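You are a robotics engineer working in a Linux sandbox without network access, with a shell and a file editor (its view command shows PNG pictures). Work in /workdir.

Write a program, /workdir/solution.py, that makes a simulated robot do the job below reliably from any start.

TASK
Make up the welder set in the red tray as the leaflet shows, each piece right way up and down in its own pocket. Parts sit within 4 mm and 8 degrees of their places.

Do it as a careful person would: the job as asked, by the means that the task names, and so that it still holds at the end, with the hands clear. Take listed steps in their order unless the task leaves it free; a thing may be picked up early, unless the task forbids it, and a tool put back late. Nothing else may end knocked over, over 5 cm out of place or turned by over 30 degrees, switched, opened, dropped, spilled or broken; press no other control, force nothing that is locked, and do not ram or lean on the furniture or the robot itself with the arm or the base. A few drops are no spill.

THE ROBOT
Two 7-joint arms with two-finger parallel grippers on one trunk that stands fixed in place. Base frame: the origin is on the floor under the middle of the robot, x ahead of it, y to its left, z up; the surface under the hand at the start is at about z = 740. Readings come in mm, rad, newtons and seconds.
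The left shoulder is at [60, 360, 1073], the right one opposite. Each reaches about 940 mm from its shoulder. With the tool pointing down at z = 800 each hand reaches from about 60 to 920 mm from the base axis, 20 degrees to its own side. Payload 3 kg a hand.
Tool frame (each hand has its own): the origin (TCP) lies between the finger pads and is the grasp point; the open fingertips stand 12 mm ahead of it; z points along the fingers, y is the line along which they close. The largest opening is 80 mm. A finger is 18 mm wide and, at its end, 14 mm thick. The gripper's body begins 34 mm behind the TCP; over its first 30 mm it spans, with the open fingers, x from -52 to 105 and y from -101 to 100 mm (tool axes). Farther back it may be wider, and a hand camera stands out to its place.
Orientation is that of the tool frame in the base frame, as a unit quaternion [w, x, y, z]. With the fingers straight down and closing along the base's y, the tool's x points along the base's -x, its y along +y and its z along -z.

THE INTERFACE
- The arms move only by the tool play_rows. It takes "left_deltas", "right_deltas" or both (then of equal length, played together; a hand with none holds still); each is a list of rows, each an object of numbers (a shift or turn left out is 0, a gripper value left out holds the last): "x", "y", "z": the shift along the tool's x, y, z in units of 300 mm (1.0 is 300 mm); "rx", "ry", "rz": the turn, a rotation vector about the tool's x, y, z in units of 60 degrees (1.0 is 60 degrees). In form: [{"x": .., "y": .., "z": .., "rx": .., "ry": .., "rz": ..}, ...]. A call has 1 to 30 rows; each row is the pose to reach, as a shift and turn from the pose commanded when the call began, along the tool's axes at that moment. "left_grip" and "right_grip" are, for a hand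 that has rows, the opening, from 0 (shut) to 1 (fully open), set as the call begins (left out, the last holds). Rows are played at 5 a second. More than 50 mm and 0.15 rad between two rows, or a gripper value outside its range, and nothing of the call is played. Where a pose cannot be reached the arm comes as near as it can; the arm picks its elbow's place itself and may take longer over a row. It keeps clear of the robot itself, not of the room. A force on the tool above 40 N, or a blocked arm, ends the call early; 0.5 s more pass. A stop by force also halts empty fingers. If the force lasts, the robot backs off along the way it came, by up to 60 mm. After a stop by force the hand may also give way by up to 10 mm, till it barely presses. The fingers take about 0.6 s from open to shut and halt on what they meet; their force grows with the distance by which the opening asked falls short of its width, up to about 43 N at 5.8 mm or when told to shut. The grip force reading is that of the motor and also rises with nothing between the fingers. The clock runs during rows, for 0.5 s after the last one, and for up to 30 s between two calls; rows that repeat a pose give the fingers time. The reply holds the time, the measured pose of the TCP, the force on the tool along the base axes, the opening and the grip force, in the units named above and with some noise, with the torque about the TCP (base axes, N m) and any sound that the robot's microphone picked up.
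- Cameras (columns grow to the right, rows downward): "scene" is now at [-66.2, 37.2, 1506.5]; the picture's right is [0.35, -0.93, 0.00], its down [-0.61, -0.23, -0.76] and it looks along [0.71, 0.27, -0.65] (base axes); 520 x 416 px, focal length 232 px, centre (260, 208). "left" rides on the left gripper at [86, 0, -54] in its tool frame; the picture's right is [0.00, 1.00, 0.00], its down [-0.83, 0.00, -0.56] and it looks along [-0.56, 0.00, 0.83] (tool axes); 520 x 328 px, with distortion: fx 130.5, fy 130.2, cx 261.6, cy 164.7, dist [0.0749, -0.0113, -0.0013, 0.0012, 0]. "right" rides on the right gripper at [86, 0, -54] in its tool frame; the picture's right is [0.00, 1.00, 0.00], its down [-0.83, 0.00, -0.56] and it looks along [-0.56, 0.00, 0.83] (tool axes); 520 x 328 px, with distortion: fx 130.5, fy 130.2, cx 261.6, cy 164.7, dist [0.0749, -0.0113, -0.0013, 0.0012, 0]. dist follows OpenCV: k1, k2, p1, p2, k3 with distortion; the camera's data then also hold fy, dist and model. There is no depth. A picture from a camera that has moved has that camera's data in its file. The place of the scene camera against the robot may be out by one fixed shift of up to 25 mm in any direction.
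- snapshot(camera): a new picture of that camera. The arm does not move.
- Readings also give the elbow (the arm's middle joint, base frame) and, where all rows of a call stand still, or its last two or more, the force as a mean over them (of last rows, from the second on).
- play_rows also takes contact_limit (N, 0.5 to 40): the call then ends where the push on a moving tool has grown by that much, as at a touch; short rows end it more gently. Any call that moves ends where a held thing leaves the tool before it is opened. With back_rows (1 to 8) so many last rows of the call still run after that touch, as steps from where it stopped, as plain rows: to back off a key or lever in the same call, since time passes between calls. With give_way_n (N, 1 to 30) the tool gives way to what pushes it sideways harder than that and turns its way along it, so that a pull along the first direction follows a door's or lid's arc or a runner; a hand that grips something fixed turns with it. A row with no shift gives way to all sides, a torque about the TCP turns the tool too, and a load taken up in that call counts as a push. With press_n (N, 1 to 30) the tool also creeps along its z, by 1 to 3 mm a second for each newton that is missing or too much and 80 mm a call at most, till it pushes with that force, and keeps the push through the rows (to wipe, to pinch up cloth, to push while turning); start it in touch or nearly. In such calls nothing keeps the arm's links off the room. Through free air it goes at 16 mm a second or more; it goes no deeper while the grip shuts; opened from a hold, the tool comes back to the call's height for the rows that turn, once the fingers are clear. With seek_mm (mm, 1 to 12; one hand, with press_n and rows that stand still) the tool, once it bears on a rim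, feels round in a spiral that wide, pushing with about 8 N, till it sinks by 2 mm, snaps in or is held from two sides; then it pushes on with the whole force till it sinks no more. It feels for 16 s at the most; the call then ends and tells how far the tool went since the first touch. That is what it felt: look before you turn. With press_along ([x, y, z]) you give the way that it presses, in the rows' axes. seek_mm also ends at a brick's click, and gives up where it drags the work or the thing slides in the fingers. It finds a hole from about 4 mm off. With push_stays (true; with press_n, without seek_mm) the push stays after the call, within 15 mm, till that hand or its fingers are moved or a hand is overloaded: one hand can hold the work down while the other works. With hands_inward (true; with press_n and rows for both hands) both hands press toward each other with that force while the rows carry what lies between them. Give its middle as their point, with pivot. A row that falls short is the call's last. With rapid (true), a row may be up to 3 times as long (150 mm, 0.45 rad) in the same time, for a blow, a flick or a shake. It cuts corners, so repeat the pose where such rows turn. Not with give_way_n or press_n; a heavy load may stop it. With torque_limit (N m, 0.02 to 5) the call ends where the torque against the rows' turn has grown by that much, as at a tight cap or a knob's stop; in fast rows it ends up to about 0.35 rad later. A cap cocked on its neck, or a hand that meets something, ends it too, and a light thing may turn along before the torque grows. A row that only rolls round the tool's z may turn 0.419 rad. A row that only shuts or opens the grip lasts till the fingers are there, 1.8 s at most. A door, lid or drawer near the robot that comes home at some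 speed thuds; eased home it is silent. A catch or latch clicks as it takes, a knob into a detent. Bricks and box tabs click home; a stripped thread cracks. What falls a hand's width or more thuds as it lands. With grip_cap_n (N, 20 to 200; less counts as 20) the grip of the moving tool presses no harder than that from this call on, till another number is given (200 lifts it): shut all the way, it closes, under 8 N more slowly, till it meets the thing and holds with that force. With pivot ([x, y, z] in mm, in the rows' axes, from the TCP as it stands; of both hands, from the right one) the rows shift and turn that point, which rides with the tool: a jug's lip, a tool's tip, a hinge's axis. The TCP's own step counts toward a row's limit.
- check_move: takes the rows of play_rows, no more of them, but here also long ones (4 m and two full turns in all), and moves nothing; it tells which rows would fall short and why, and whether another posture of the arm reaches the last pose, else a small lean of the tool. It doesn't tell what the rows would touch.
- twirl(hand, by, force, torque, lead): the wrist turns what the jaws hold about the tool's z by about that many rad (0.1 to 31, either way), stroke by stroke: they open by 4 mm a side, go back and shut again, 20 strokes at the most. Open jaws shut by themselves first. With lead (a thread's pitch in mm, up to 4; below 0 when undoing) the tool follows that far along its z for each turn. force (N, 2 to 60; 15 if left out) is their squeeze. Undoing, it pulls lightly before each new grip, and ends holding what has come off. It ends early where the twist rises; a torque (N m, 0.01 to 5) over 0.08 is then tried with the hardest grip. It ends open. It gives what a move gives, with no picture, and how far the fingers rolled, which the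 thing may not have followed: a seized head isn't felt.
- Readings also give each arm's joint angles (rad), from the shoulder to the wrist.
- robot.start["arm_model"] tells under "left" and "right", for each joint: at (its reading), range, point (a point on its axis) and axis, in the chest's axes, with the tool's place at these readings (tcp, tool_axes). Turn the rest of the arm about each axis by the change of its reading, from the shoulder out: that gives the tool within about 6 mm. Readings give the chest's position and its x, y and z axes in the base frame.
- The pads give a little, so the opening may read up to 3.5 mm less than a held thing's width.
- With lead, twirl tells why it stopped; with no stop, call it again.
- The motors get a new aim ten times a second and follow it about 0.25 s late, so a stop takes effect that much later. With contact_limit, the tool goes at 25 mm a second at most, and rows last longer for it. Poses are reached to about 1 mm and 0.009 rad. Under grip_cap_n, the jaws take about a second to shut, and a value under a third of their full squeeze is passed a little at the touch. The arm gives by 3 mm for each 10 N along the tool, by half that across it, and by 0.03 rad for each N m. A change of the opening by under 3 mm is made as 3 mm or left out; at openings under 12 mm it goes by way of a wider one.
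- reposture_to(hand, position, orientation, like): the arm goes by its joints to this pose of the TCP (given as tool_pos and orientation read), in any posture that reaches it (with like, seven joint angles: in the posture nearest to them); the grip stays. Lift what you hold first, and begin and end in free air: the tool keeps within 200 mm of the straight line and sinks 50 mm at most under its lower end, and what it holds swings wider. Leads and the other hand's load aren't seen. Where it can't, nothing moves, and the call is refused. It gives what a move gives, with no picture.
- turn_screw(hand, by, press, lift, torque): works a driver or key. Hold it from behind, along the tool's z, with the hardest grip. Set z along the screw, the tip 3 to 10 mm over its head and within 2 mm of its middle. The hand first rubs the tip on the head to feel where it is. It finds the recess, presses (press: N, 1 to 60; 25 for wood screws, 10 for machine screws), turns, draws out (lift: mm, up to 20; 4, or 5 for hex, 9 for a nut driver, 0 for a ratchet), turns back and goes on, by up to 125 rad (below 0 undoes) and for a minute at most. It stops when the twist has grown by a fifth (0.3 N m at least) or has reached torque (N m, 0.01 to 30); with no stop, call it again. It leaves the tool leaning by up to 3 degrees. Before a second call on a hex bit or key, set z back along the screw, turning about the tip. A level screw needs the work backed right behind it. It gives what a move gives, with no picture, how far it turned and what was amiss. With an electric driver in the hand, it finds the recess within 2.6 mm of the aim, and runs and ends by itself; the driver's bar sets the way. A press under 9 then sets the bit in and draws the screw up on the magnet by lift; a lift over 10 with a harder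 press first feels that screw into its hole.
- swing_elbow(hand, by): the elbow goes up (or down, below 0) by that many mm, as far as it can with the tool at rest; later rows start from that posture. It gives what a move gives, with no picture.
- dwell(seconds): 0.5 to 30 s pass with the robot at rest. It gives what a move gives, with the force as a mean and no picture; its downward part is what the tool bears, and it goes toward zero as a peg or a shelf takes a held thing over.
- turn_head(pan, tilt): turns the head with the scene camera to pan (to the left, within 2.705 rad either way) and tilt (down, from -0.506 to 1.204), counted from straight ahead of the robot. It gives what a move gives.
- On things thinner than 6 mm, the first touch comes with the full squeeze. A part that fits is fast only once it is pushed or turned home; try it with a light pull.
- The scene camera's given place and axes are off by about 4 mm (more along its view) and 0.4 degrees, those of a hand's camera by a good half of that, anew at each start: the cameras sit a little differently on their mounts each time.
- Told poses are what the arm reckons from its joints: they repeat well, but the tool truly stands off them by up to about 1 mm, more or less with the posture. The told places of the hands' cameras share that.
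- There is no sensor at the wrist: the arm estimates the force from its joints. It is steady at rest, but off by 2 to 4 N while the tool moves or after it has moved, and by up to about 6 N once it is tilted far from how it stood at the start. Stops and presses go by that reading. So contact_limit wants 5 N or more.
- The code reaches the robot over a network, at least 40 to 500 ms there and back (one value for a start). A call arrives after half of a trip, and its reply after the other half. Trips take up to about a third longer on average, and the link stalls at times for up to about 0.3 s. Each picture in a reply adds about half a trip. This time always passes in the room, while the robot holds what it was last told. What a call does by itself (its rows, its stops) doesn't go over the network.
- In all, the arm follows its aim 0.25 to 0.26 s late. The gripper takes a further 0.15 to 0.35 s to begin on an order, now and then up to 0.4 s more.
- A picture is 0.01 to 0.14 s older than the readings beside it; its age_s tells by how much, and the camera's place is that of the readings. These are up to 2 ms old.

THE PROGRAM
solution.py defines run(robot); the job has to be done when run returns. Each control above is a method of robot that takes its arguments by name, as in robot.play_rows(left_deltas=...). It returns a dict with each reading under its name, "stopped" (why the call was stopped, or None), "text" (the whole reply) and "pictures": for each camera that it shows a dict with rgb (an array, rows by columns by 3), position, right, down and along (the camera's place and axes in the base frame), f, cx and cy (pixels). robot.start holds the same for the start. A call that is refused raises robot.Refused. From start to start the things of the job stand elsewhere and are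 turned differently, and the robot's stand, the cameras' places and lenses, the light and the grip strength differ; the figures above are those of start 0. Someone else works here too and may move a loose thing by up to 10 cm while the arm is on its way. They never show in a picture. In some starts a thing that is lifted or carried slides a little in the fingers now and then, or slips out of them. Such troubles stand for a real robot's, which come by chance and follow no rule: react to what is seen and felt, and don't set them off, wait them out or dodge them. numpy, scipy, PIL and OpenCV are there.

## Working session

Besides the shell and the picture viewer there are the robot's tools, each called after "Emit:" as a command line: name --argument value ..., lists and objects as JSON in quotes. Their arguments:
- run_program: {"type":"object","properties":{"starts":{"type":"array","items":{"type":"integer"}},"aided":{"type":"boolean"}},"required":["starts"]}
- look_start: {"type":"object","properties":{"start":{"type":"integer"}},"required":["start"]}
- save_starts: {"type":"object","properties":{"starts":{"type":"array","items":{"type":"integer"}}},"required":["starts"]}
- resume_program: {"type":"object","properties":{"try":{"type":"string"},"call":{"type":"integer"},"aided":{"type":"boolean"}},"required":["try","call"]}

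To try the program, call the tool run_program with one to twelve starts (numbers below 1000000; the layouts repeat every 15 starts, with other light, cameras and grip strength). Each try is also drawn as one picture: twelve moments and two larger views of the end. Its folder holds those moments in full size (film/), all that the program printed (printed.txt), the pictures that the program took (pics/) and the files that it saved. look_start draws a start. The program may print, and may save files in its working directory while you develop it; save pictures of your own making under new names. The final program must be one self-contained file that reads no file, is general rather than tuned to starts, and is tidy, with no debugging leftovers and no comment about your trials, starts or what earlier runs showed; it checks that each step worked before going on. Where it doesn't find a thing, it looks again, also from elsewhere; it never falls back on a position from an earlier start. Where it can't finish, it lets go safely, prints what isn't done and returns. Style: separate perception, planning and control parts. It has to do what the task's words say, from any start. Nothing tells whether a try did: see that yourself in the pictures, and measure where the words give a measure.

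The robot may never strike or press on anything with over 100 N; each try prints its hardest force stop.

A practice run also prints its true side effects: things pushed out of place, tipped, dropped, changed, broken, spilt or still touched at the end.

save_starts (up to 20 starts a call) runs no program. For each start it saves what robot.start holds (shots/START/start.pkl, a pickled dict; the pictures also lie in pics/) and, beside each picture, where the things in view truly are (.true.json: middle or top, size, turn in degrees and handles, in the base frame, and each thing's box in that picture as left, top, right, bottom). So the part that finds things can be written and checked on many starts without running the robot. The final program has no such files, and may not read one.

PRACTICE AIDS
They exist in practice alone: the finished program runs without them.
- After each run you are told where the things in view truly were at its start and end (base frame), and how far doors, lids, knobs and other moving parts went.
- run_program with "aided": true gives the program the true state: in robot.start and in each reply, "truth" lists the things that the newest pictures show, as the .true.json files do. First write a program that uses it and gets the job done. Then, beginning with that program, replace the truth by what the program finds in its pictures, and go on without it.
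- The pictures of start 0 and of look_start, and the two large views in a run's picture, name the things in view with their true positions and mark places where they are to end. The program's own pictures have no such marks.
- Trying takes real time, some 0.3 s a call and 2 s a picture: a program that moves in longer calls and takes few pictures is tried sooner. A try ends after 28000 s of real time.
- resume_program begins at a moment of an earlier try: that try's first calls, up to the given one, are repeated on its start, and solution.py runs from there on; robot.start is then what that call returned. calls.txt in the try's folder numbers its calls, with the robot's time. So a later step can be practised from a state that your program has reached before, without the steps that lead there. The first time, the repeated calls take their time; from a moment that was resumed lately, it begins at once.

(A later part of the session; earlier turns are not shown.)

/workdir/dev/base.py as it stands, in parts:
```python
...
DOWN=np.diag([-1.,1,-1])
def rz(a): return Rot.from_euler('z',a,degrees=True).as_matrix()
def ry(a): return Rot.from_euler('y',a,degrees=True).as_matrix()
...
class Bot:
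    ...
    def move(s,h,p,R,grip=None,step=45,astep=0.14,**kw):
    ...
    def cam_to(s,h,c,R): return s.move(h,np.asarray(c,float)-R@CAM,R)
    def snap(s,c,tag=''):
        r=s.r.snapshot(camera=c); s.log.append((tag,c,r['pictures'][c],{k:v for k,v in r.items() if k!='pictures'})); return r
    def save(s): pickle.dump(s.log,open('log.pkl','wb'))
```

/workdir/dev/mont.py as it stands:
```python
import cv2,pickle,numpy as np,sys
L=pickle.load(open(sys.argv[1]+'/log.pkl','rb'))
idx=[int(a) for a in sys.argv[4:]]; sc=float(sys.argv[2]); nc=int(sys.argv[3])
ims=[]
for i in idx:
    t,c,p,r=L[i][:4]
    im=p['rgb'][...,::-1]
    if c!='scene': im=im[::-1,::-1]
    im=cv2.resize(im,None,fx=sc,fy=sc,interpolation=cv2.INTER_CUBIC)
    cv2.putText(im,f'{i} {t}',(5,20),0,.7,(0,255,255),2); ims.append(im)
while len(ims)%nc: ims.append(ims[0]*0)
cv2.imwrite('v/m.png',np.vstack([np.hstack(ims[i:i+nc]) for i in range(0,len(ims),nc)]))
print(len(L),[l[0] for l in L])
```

View /workdir/v/m1.png

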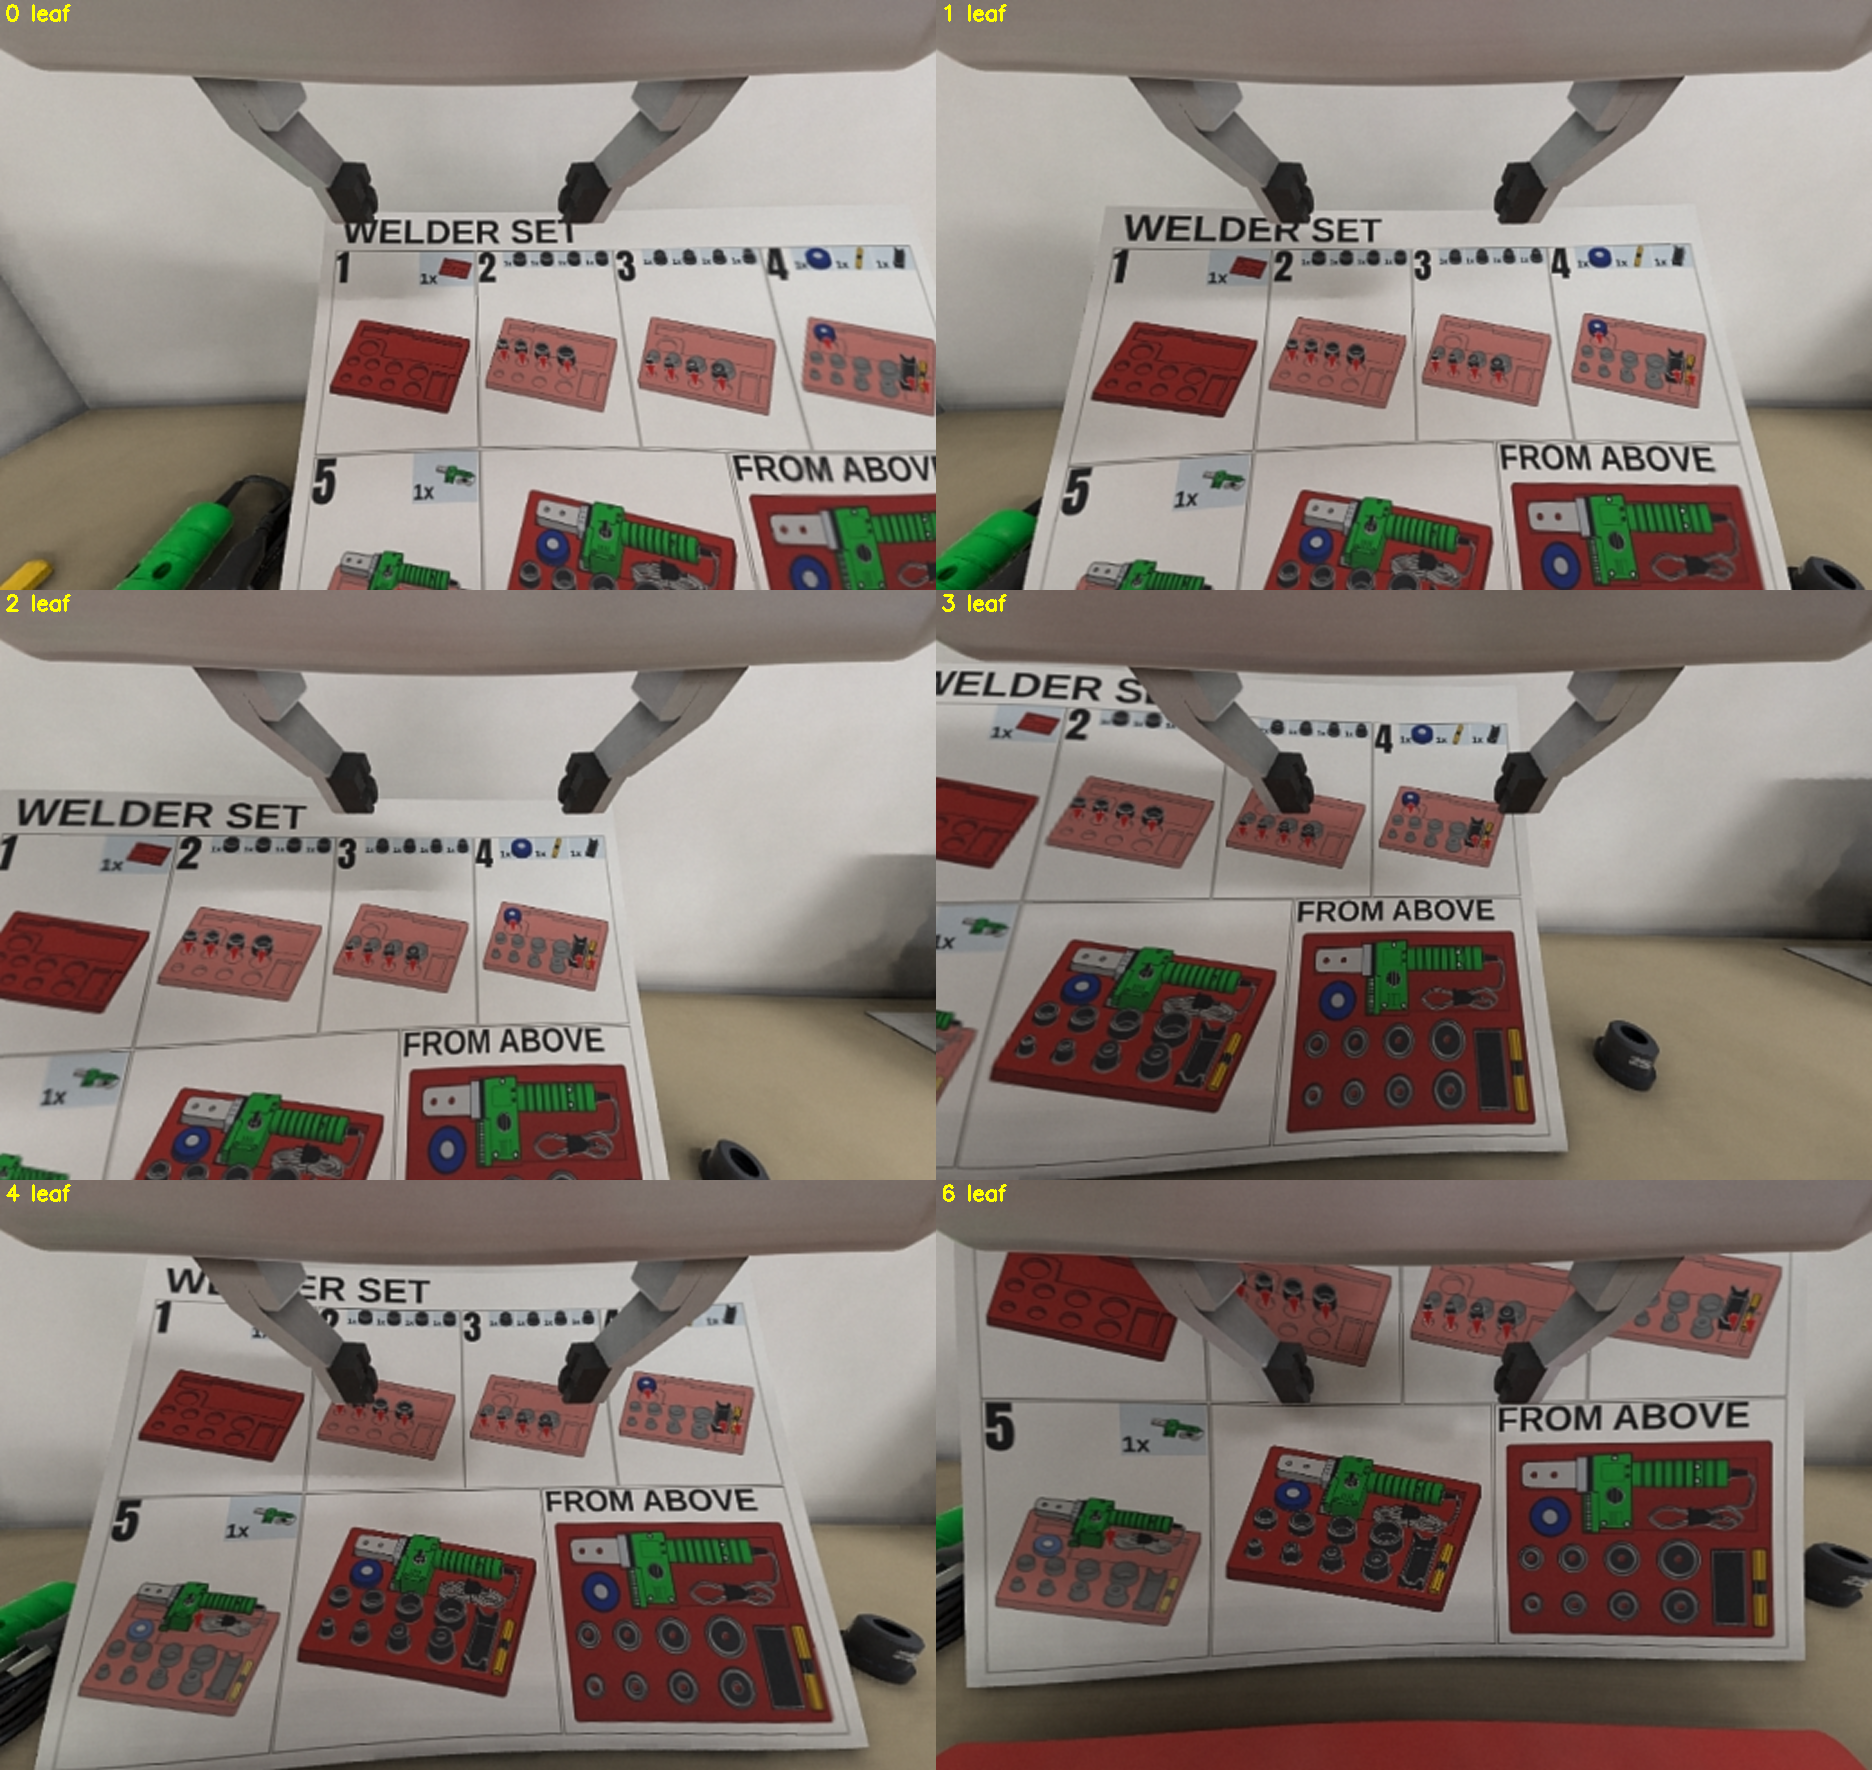

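```bash
cd /workdir; python3 dev/mont.py runs/004_start0 1.8 2 8 9 10 11 13 14; cp v/m.png v/m1.png;  python3 dev/mont.py runs/004_start0 1.2 3 15 16 17 18 19 20 21 23 24 27 29 31; cp v/m.png v/m2.png
```

```text
33 ['leaf', 'leaf', 'leaf', 'leaf', 'leaf', 'leaf', 'leaf', 'leaf', 'welder', 'welder', 'welder', 'welder', 'welder', 'welder', 'welder', 'stand', 'stand', 'stand', 'stand', 'stand', 'stand', 'tape', 'tape', 'tape', 'tape', 'marker', 'marker', 'sp32', 'sp32', 'sp32', 'so40', 'so40', 'so40']
33 ['leaf', 'leaf', 'leaf', 'leaf', 'leaf', 'leaf', 'leaf', 'leaf', 'welder', 'welder', 'welder', 'welder', 'welder', 'welder', 'welder', 'stand', 'stand', 'stand', 'stand', 'stand', 'stand', 'tape', 'tape', 'tape', 'tape', 'marker', 'marker', 'sp32', 'sp32', 'sp32', 'so40', 'so40', 'so40']
```

View /workdir/v/m1.png

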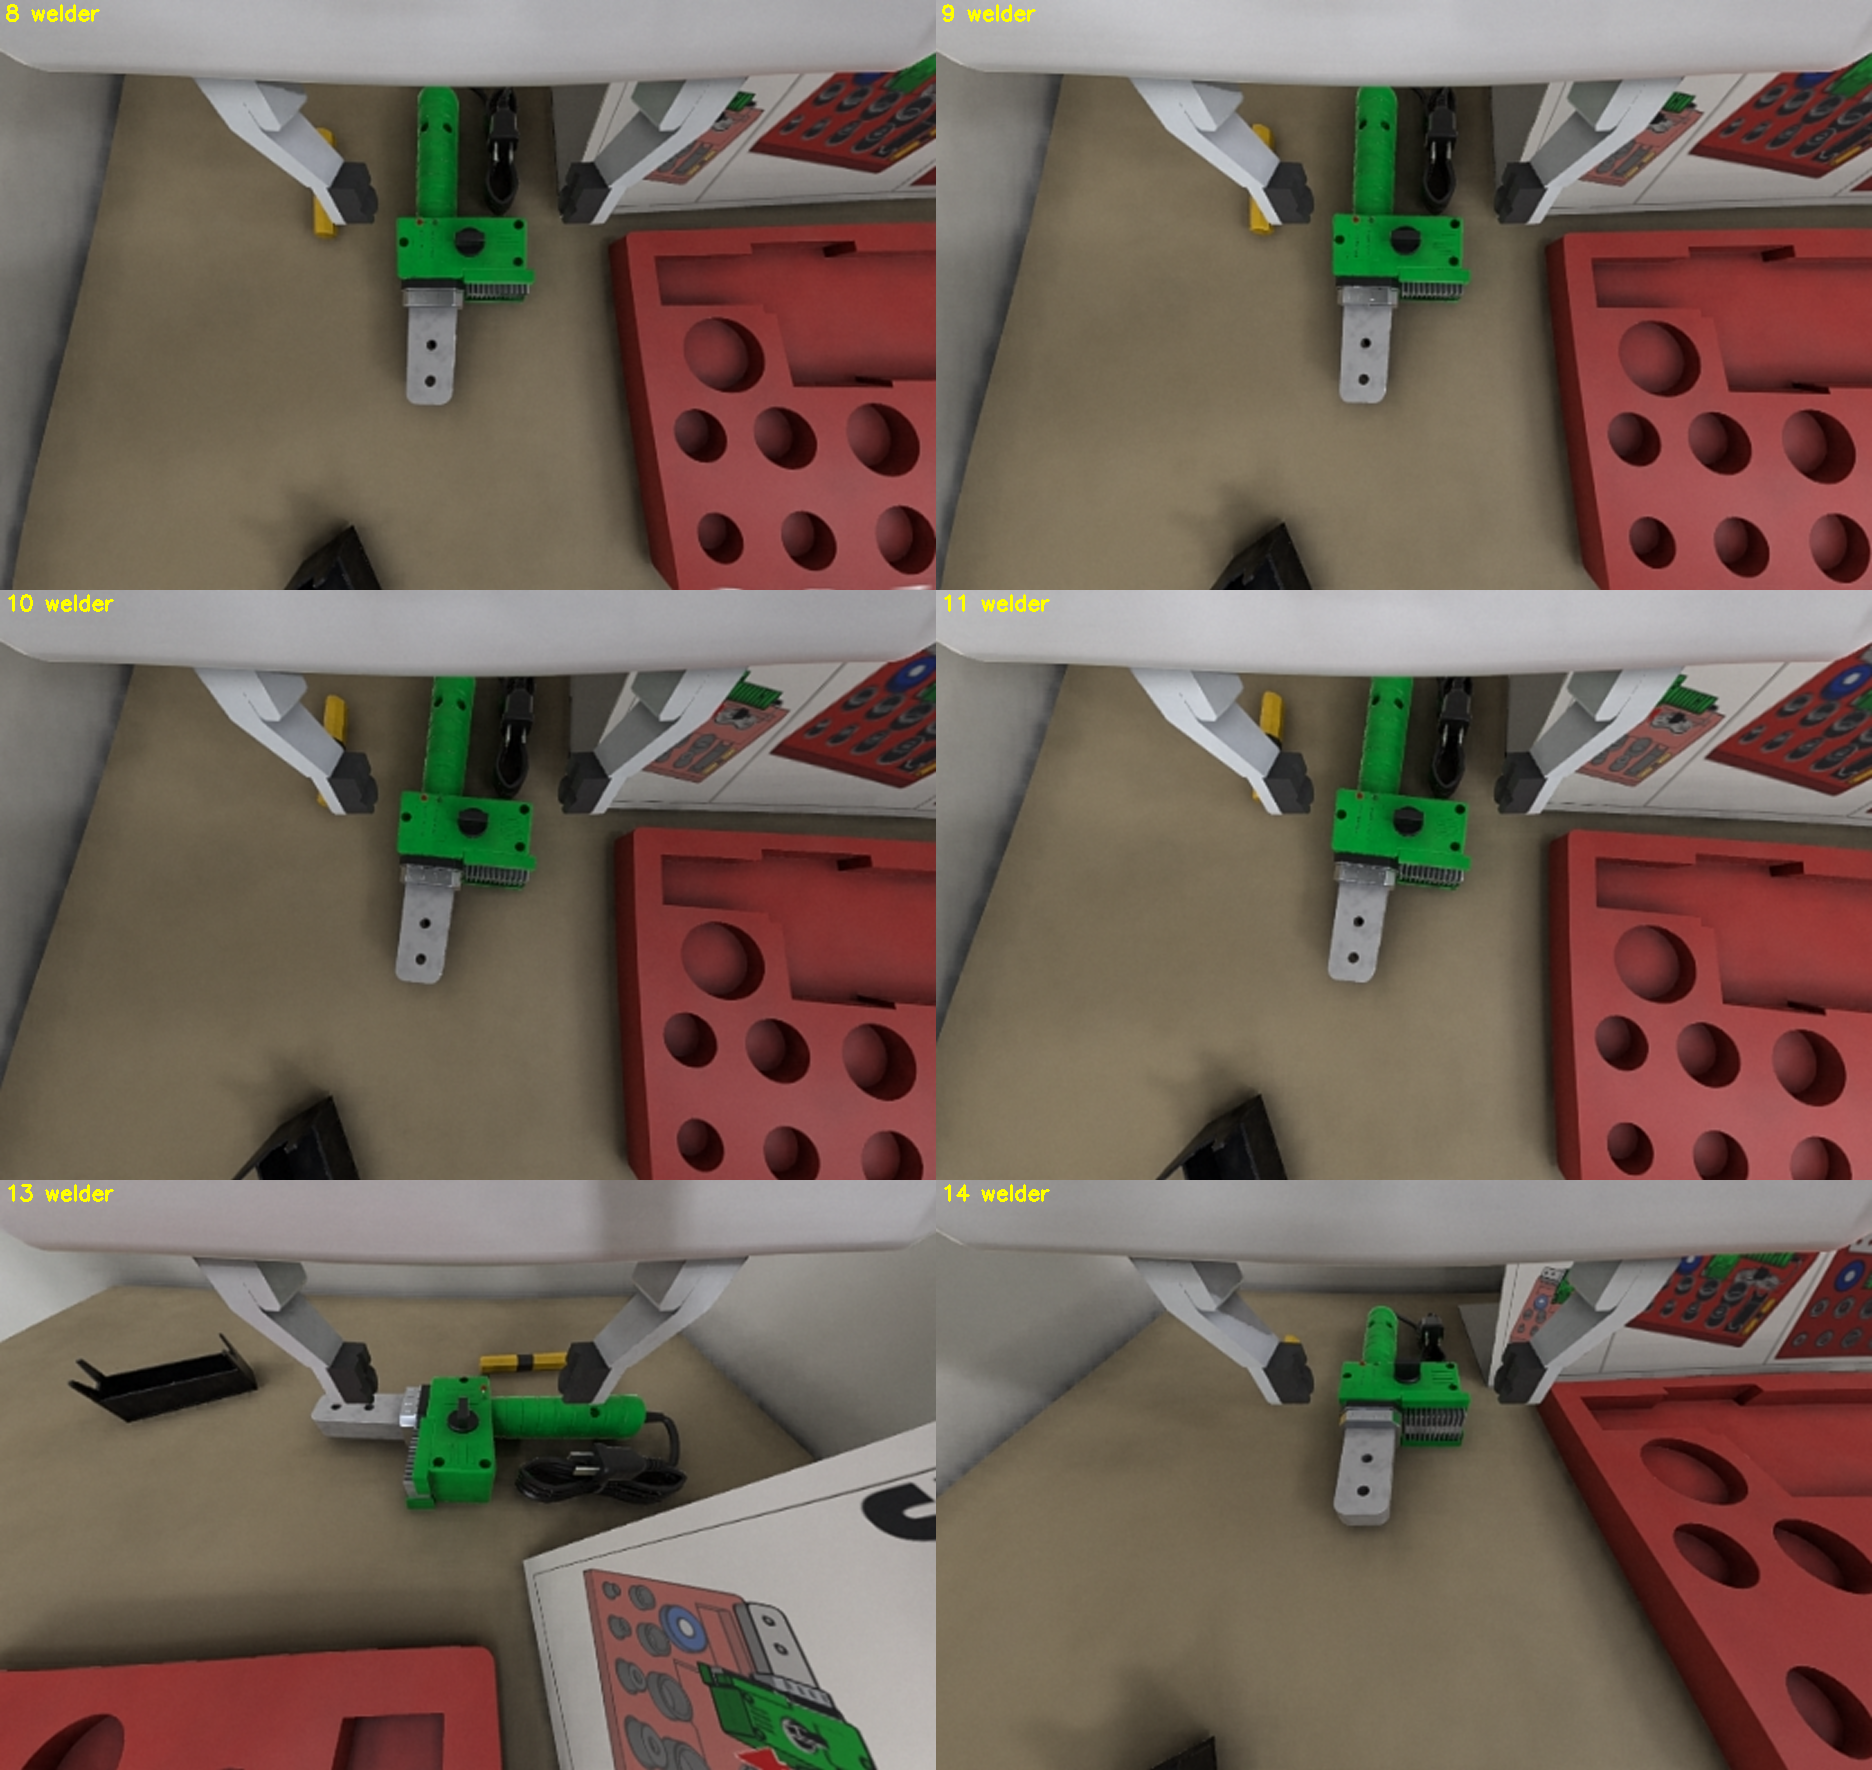

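View /workdir/v/m2.png

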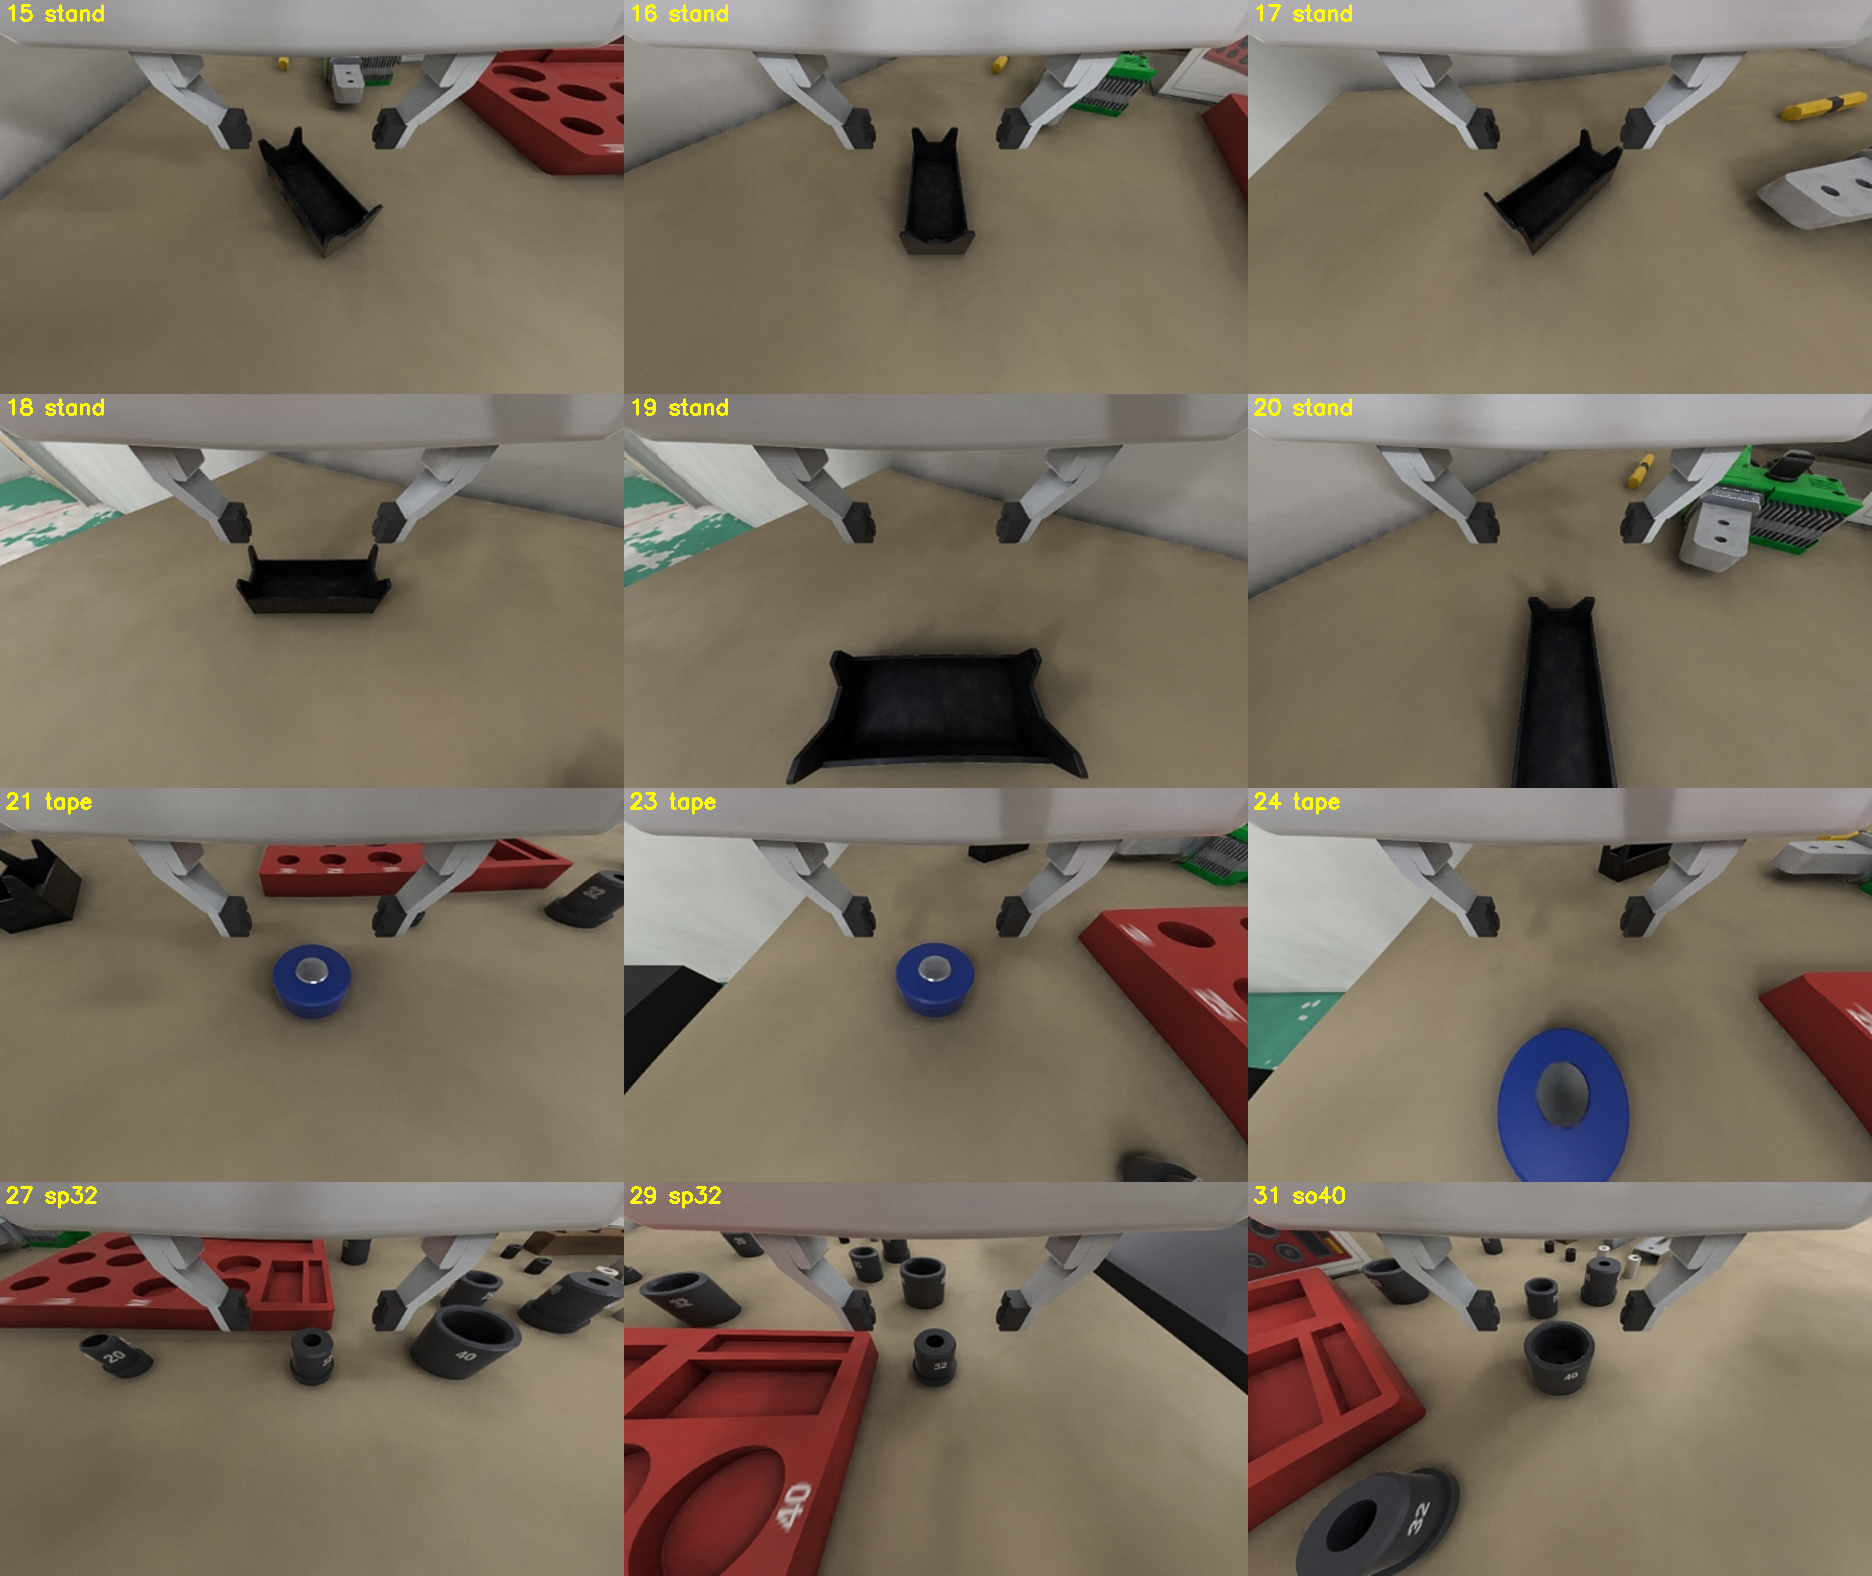

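```bash
cd /workdir; cat > dev/e3.py <<'E'
def run(robot):
    b=Bot(robot)
    b.move('right',[450,-300,1050],DOWN)
    b.move('left',[500,380,1000],DOWN,grip=1)
    for rows in ([{'x':-1.5,'z':0.5}],[{'x':-0.5,'z':0.5},{'x':-0.5,'z':0.5,'rz':-3}],[{'x':0.8,'z':0.8}],[{'z':0.1}]):
        r=robot.check_move(left_deltas=rows); print({k:v for k,v in r.items() if k!='truth'})
    def look(name,p,y,tilt,d):
        R=rz(y)@ry(tilt)@DOWN
        ax=R@np.array([-.42,0,.91])
        b.cam_to('left',np.array(p,float)-ax*d,R); b.snap('left',name)
    T=[604,359,764]
    look('tray',T,0,25,220); look('tray',T,0,0,200)
    look('tray',[560,430,764],0,25,140);look('tray',[560,290,764],0,25,140);look('tray',[660,290,764],0,20,140);look('tray',[660,430,764],0,20,140)
    look('tray',T,45,10,220);look('tray',T,90,10,220);look('tray',[600,430,764],90,10,150);look('tray',T,0,10,220);look('tray',T,-45,10,220);look('tray',T,-90,10,220);look('tray',[600,280,764],-90,10,150)
    look('tray',[560,359,764],-135,10,220);look('tray',[540,359,764],-180,10,200)
    look('tray',[560,359,764],-90,10,220)
    W=[543,628,775]
    look('weld',W,-90,15,200);look('weld',W,-90,-15,180);look('weld',W,-180,0,200);look('weld',[620,628,775],-180,15,140);look('weld',W,-90,25,160);look('weld',W,0,25,200);look('weld',[470,640,775],0,25,140);look('weld',[620,628,775],0,20,140);look('weld',W,0,-10,200);look('weld',W,90,15,180);look('weld',W,90,-15,180)
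    b.save()
E
cat dev/base.py dev/e3.py > solution.py
```

```text
(no output)
```

Emit:
run_program --starts '[4]' --aided true

```text
start 4: the program ran to its end; ended at 79 s after 60 calls; force stops 0; side effects: none; picture: runs/005_start4/film.png
truly, at the start (base frame, mm): moulded set tray middle [604.0, 359.0, 752.0], turned -100.0 degrees; twenty millimetre socket die middle [806.0, 93.0, 754.0], turned 45.0 degrees; twenty millimetre spigot die middle [402.0, 218.0, 755.0], turned 157.0 degrees; twenty-five millimetre socket die middle [402.0, 61.0, 755.0], turned -16.0 degrees; twenty-five millimetre spigot die middle [744.0, 56.0, 756.0], turned 166.0 degrees; thirty-two millimetre socket die middle [590.0, 92.0, 756.0], turned 147.0 degrees; thirty-two millimetre spigot die middle [585.0, -3.0, 757.0], turned -139.0 degrees; forty millimetre socket die middle [305.0, 344.0, 758.0], turned 45.0 degrees; forty millimetre spigot die middle [496.0, 52.0, 759.0], turned -121.0 degrees; tested pipe welder middle [543.0, 628.0, 768.0], turned 2.0 degrees; welder stand middle [645.0, 780.0, 759.0], turned -69.0 degrees; wax marker middle [680.0, 857.0, 748.0], turned 96.0 degrees; round tape measure middle [487.0, 841.0, 751.0], turned 87.0 degrees; short spacer middle [605.0, -80.0, 747.0], turned -90.0 degrees; short spacer middle [657.0, -80.0, 747.0], turned -90.0 degrees; ceramic spacer middle [552.0, -95.0, 752.0], turned -90.0 degrees
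truly, at the end (base frame, mm): moulded set tray middle [604.0, 359.0, 752.0], turned -100.0 degrees; twenty millimetre socket die middle [806.0, 93.0, 754.0], turned 45.0 degrees; twenty millimetre spigot die middle [402.0, 218.0, 755.0], turned 157.0 degrees; twenty-five millimetre socket die middle [402.0, 61.0, 755.0], turned -16.0 degrees; twenty-five millimetre spigot die middle [744.0, 56.0, 756.0], turned 166.0 degrees; thirty-two millimetre socket die middle [590.0, 92.0, 756.0], turned 147.0 degrees; thirty-two millimetre spigot die middle [585.0, -3.0, 757.0], turned -139.0 degrees; forty millimetre socket die middle [305.0, 344.0, 758.0], turned 45.0 degrees; forty millimetre spigot die middle [496.0, 52.0, 759.0], turned -121.0 degrees; tested pipe welder middle [543.0, 628.0, 768.0], turned 2.0 degrees; welder stand middle [645.0, 780.0, 759.0], turned -69.0 degrees; wax marker middle [680.0, 857.0, 748.0], turned 96.0 degrees; round tape measure middle [487.0, 841.0, 751.0], turned 87.0 degrees; heat shield middle [510.0, -225.0, 747.0], turned -90.0 degrees; large heating plate middle [585.0, -225.0, 805.0], turned -90.0 degrees; red panel lamp middle [675.0, -288.0, 766.0], turned -90.0 degrees
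1.243, -0.033]
left to [617.5 372.5 909.1] err [-0.3 -0.3 -0.3] 0.39 pics [] 22.5 [-0.124, 0.311, 0.075, 2.079, 0.122, 0.888, 0.658]
left to [604.  378.1 909.1] err [1.  0.  0.4] 0.13 pics [] 25.2 [-0.066, 0.232, 0.0, 2.222, 0.265, 0.716, 1.3]
left to [600.  467.  841.3] err [-0.1 -0.6  0. ] 0.3 pics [] 27.2 [-0.183, 0.396, -0.037, 2.182, 0.319, 0.623, 1.082]
left to [623.1 359.  909.1] err [ 0.7  0.6 -0.1] 0.19 pics [] 31.0 [-0.147, 0.349, 0.155, 2.014, -0.065, 0.96, 0.049]
left to [617.5 345.5 909.1] err [ 0.2 -0.  -0.3] 0.31 pics [] 33.5 [-0.168, 0.319, 0.23, 2.073, -0.243, 0.906, -0.571]
left to [604.  339.9 909.1] err [ 0.2 -0.3  0.6] 0.52 pics [] 36.1 [-0.229, 0.241, 0.302, 2.22, -0.374, 0.735, -1.215]
left to [600.  243.  841.3] err [-1.5  0.3 -0.4] 0.26 pics [] 38.0 [-0.103, 0.428, 0.342, 2.161, -0.504, 0.681, -0.946]
left to [546.5 345.5 909.1] err [ 0.6  0.7 -0.9] 0.42 pics [] 40.6 [-0.419, 0.066, 0.45, 2.508, -0.344, 0.476, -2.037]
left to [515.8 359.  889.7] err [ 0.3 -0.6  0.8] 0.33 pics [] 43.1 [-0.487, 0.024, 0.485, 2.663, -0.038, 0.279, -3.107]
left to [560.  339.9 909.1] err [-0.1 -0.7  0.5] 0.47 pics [] 46.8 [-0.304, 0.138, 0.377, 2.367, -0.354, 0.698, -1.218]
left to [543.  592.9 898.1] err [ 0.8  0.8 -0.4] 0.56 pics [] 49.4 [-0.548, 0.211, 0.122, 2.323, -0.51, 0.552, -1.581]
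left to [543.  646.4 883.8] err [ 0.2 -0.1 -0.4] 0.23 pics [] 51.7 [-0.904, 0.393, 0.33, 2.065, 0.119, 0.853, -2.243]
left to [541. 628. 903.] err [-0.6  0.1  0.7] 0.36 pics [] 55.4 [-1.007, 0.286, 0.499, 2.21, -0.218, 0.695, -3.498]
left to [574.7 628.  838.9] err [ 0.9  0.2 -0.4] 0.46 pics [] 57.2 [-1.079, 0.499, 0.531, 2.251, -0.374, 0.246, -3.412]
left to [543.  572.2 850.1] err [ 0.2 -0.4 -0.2] 0.36 pics [] 60.9 [0.272, 0.372, -0.63, 2.367, -0.559, 0.386, -1.365]
left to [598.9 628.  890.2] err [-0.  -0.9 -0.1] 0.52 pics [] 64.6 [0.091, 0.703, -0.609, 1.634, 0.187, 1.312, -0.567]
left to [525.7 640.  830. ] err [ 0.5 -0.3  0.8] 0.57 pics [] 66.6 [0.108, 0.658, -0.639, 1.918, 0.201, 1.075, -0.634]
left to [670.7 628.  834.7] err [ 0.1  0.9 -2.1] 0.54 pics [] 68.7 [-0.016, 0.935, -0.513, 1.342, 0.279, 1.292, -0.529]
left to [522.7 628.  901.4] err [ 1.3 -0.1  0.4] 0.39 pics [] 71.7 [0.072, 0.222, -0.579, 2.361, 0.443, 0.475, -0.873]
left to [543.  666.5 878.4] err [-1.4  0.2  0.2] 0.42 pics [] 76.2 [0.07, 0.543, -0.742, 1.984, 0.686, 1.028, 0.494]
left to [543.  609.6 883.8] err [ 0.8  0.2 -0.2] 0.41 pics [] 78.3 [0.642, 0.52, -1.037, 2.307, 0.401, 0.503, 0.916]
```

```bash
cd /workdir; cat runs/005_start4/printed.txt; python3 dev/mont.py runs/005_start4 1.0 3 0 1 2 3 4 5 6 7 8 10 11 12 13 14 15; cp v/m.png v/m1.png;  python3 dev/mont.py runs/005_start4 1.2 3 16 17 18 19 20 21 22 23 24 25 26; cp v/m.png v/m2.png
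```

```text
right to [ 450 -300 1050] err [ 0.  -0.1  0.5] 0.28 pics [] 2.5 [0.291, -0.452, -0.134, 2.585, -0.066, 1.004, 0.202]
left to [ 500  380 1000] err [-0.5 -0.6 -0.1] 0.16 pics [] 4.4 [-0.185, -0.225, 0.14, 2.519, 0.04, 0.85, -0.073]
{'stopped': None, 'text': 'left hand would fall short: row 1 (row 1: the arm is stretched; short by 87.0 mm and 0.0 rad; no clear posture reaches the last pose from here)', 'left hand would fall short': 'row 1 (row 1: the arm is stretched; short by 87.0 mm and 0.0 rad; no clear posture reaches the last pose from here)', 'pictures': {}}
{'stopped': None, 'text': 'left hand would fall short: row 2 (row 2: joint 7 at its end (1 is at the shoulder); short by 0.0 mm and 0.279 rad; another posture of the arm reaches the last pose)', 'left hand would fall short': 'row 2 (row 2: joint 7 at its end (1 is at the shoulder); short by 0.0 mm and 0.279 rad; another posture of the arm reaches the last pose)', 'pictures': {}}
{'stopped': None, 'text': "left hand would fall short: row 1 (row 1: the arm would meet the robot's body; short by 9.0 mm and 0.0 rad; no clear posture reaches the last pose from here; it does with the tool turned by [-0.192, 0.192, 0.0] rad about the base axes)", 'left hand would fall short': "row 1 (row 1: the arm would meet the robot's body; short by 9.0 mm and 0.0 rad; no clear posture reaches the last pose from here; it does with the tool turned by [-0.192, 0.192, 0.0] rad about the base axes)", 'pictures': {}}
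{'stopped': None, 'text': 'every row is in reach', 'every row is in reach': '', 'pictures': {}}
left to [660.  359.  899.2] err [0.1 1.5 1.3] 0.24 pics [] 8.4 [-0.12, 0.614, 0.147, 1.592, -0.08, 1.377, 0.049]
left to [606. 359. 892.] err [ 0.7 -1.2 -0.2] 0.16 pics [] 11.2 [-0.154, 0.267, 0.157, 2.232, -0.073, 0.646, 0.054]
left to [615.7 430.  819. ] err [-0.3 -0.1  0.4] 0.21 pics [] 13.4 [-0.192, 0.634, 0.089, 1.792, -0.106, 1.157, -0.044]
left to [615.7 290.  819. ] err [ 0.   0.2 -0.6] 0.18 pics [] 15.5 [-0.037, 0.641, 0.164, 1.792, -0.056, 1.152, 0.152]
left to [710.7 290.  823.7] err [-0.5 -0.7 -0.4] 0.36 pics [] 17.6 [-0.012, 0.845, 0.145, 1.405, -0.072, 1.246, 0.138]
left to [710.7 430.  823.7] err [0.2 0.4 1.1] 0.45 pics [] 19.8 [-0.183, 0.838, 0.113, 1.408, -0.124, 1.243, -0.033]
left to [617.5 372.5 909.1] err [-0.3 -0.3 -0.3] 0.39 pics [] 22.5 [-0.124, 0.311, 0.075, 2.079, 0.122, 0.888, 0.658]
left to [604.  378.1 909.1] err [1.  0.  0.4] 0.13 pics [] 25.2 [-0.066, 0.232, 0.0, 2.222, 0.265, 0.716, 1.3]
left to [600.  467.  841.3] err [-0.1 -0.6  0. ] 0.3 pics [] 27.2 [-0.183, 0.396, -0.037, 2.182, 0.319, 0.623, 1.082]
left to [623.1 359.  909.1] err [ 0.7  0.6 -0.1] 0.19 pics [] 31.0 [-0.147, 0.349, 0.155, 2.014, -0.065, 0.96, 0.049]
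left to [617.5 345.5 909.1] err [ 0.2 -0.  -0.3] 0.31 pics [] 33.5 [-0.168, 0.319, 0.23, 2.073, -0.243, 0.906, -0.571]
left to [604.  339.9 909.1] err [ 0.2 -0.3  0.6] 0.52 pics [] 36.1 [-0.229, 0.241, 0.302, 2.22, -0.374, 0.735, -1.215]
left to [600.  243.  841.3] err [-1.5  0.3 -0.4] 0.26 pics [] 38.0 [-0.103, 0.428, 0.342, 2.161, -0.504, 0.681, -0.946]
left to [546.5 345.5 909.1] err [ 0.6  0.7 -0.9] 0.42 pics [] 40.6 [-0.419, 0.066, 0.45, 2.508, -0.344, 0.476, -2.037]
left to [515.8 359.  889.7] err [ 0.3 -0.6  0.8] 0.33 pics [] 43.1 [-0.487, 0.024, 0.485, 2.663, -0.038, 0.279, -3.107]
left to [560.  339.9 909.1] err [-0.1 -0.7  0.5] 0.47 pics [] 46.8 [-0.304, 0.138, 0.377, 2.367, -0.354, 0.698, -1.218]
left to [543.  592.9 898.1] err [ 0.8  0.8 -0.4] 0.56 pics [] 49.4 [-0.548, 0.211, 0.122, 2.323, -0.51, 0.552, -1.581]
left to [543.  646.4 883.8] err [ 0.2 -0.1 -0.4] 0.23 pics [] 51.7 [-0.904, 0.393, 0.33, 2.065, 0.119, 0.853, -2.243]
left to [541. 628. 903.] err [-0.6  0.1  0.7] 0.36 pics [] 55.4 [-1.007, 0.286, 0.499, 2.21, -0.218, 0.695, -3.498]
left to [574.7 628.  838.9] err [ 0.9  0.2 -0.4] 0.46 pics [] 57.2 [-1.079, 0.499, 0.531, 2.251, -0.374, 0.246, -3.412]
left to [543.  572.2 850.1] err [ 0.2 -0.4 -0.2] 0.36 pics [] 60.9 [0.272, 0.372, -0.63, 2.367, -0.559, 0.386, -1.365]
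left to [598.9 628.  890.2] err [-0.  -0.9 -0.1] 0.52 pics [] 64.6 [0.091, 0.703, -0.609, 1.634, 0.187, 1.312, -0.567]
left to [525.7 640.  830. ] err [ 0.5 -0.3  0.8] 0.57 pics [] 66.6 [0.108, 0.658, -0.639, 1.918, 0.201, 1.075, -0.634]
left to [670.7 628.  834.7] err [ 0.1  0.9 -2.1] 0.54 pics [] 68.7 [-0.016, 0.935, -0.513, 1.342, 0.279, 1.292, -0.529]
left to [522.7 628.  901.4] err [ 1.3 -0.1  0.4] 0.39 pics [] 71.7 [0.072, 0.222, -0.579, 2.361, 0.443, 0.475, -0.873]
left to [543.  666.5 878.4] err [-1.4  0.2  0.2] 0.42 pics [] 76.2 [0.07, 0.543, -0.742, 1.984, 0.686, 1.028, 0.494]
left to [543.  609.6 883.8] err [ 0.8  0.2 -0.2] 0.41 pics [] 78.3 [0.642, 0.52, -1.037, 2.307, 0.401, 0.503, 0.916]
27 ['tray', 'tray', 'tray', 'tray', 'tray', 'tray', 'tray', 'tray', 'tray', 'tray', 'tray', 'tray', 'tray', 'tray', 'tray', 'tray', 'weld', 'weld', 'weld', 'weld', 'weld', 'weld', 'weld', 'weld', 'weld', 'weld', 'weld']
27 ['tray', 'tray', 'tray', 'tray', 'tray', 'tray', 'tray', 'tray', 'tray', 'tray', 'tray', 'tray', 'tray', 'tray', 'tray', 'tray', 'weld', 'weld', 'weld', 'weld', 'weld', 'weld', 'weld', 'weld', 'weld', 'weld', 'weld']
```

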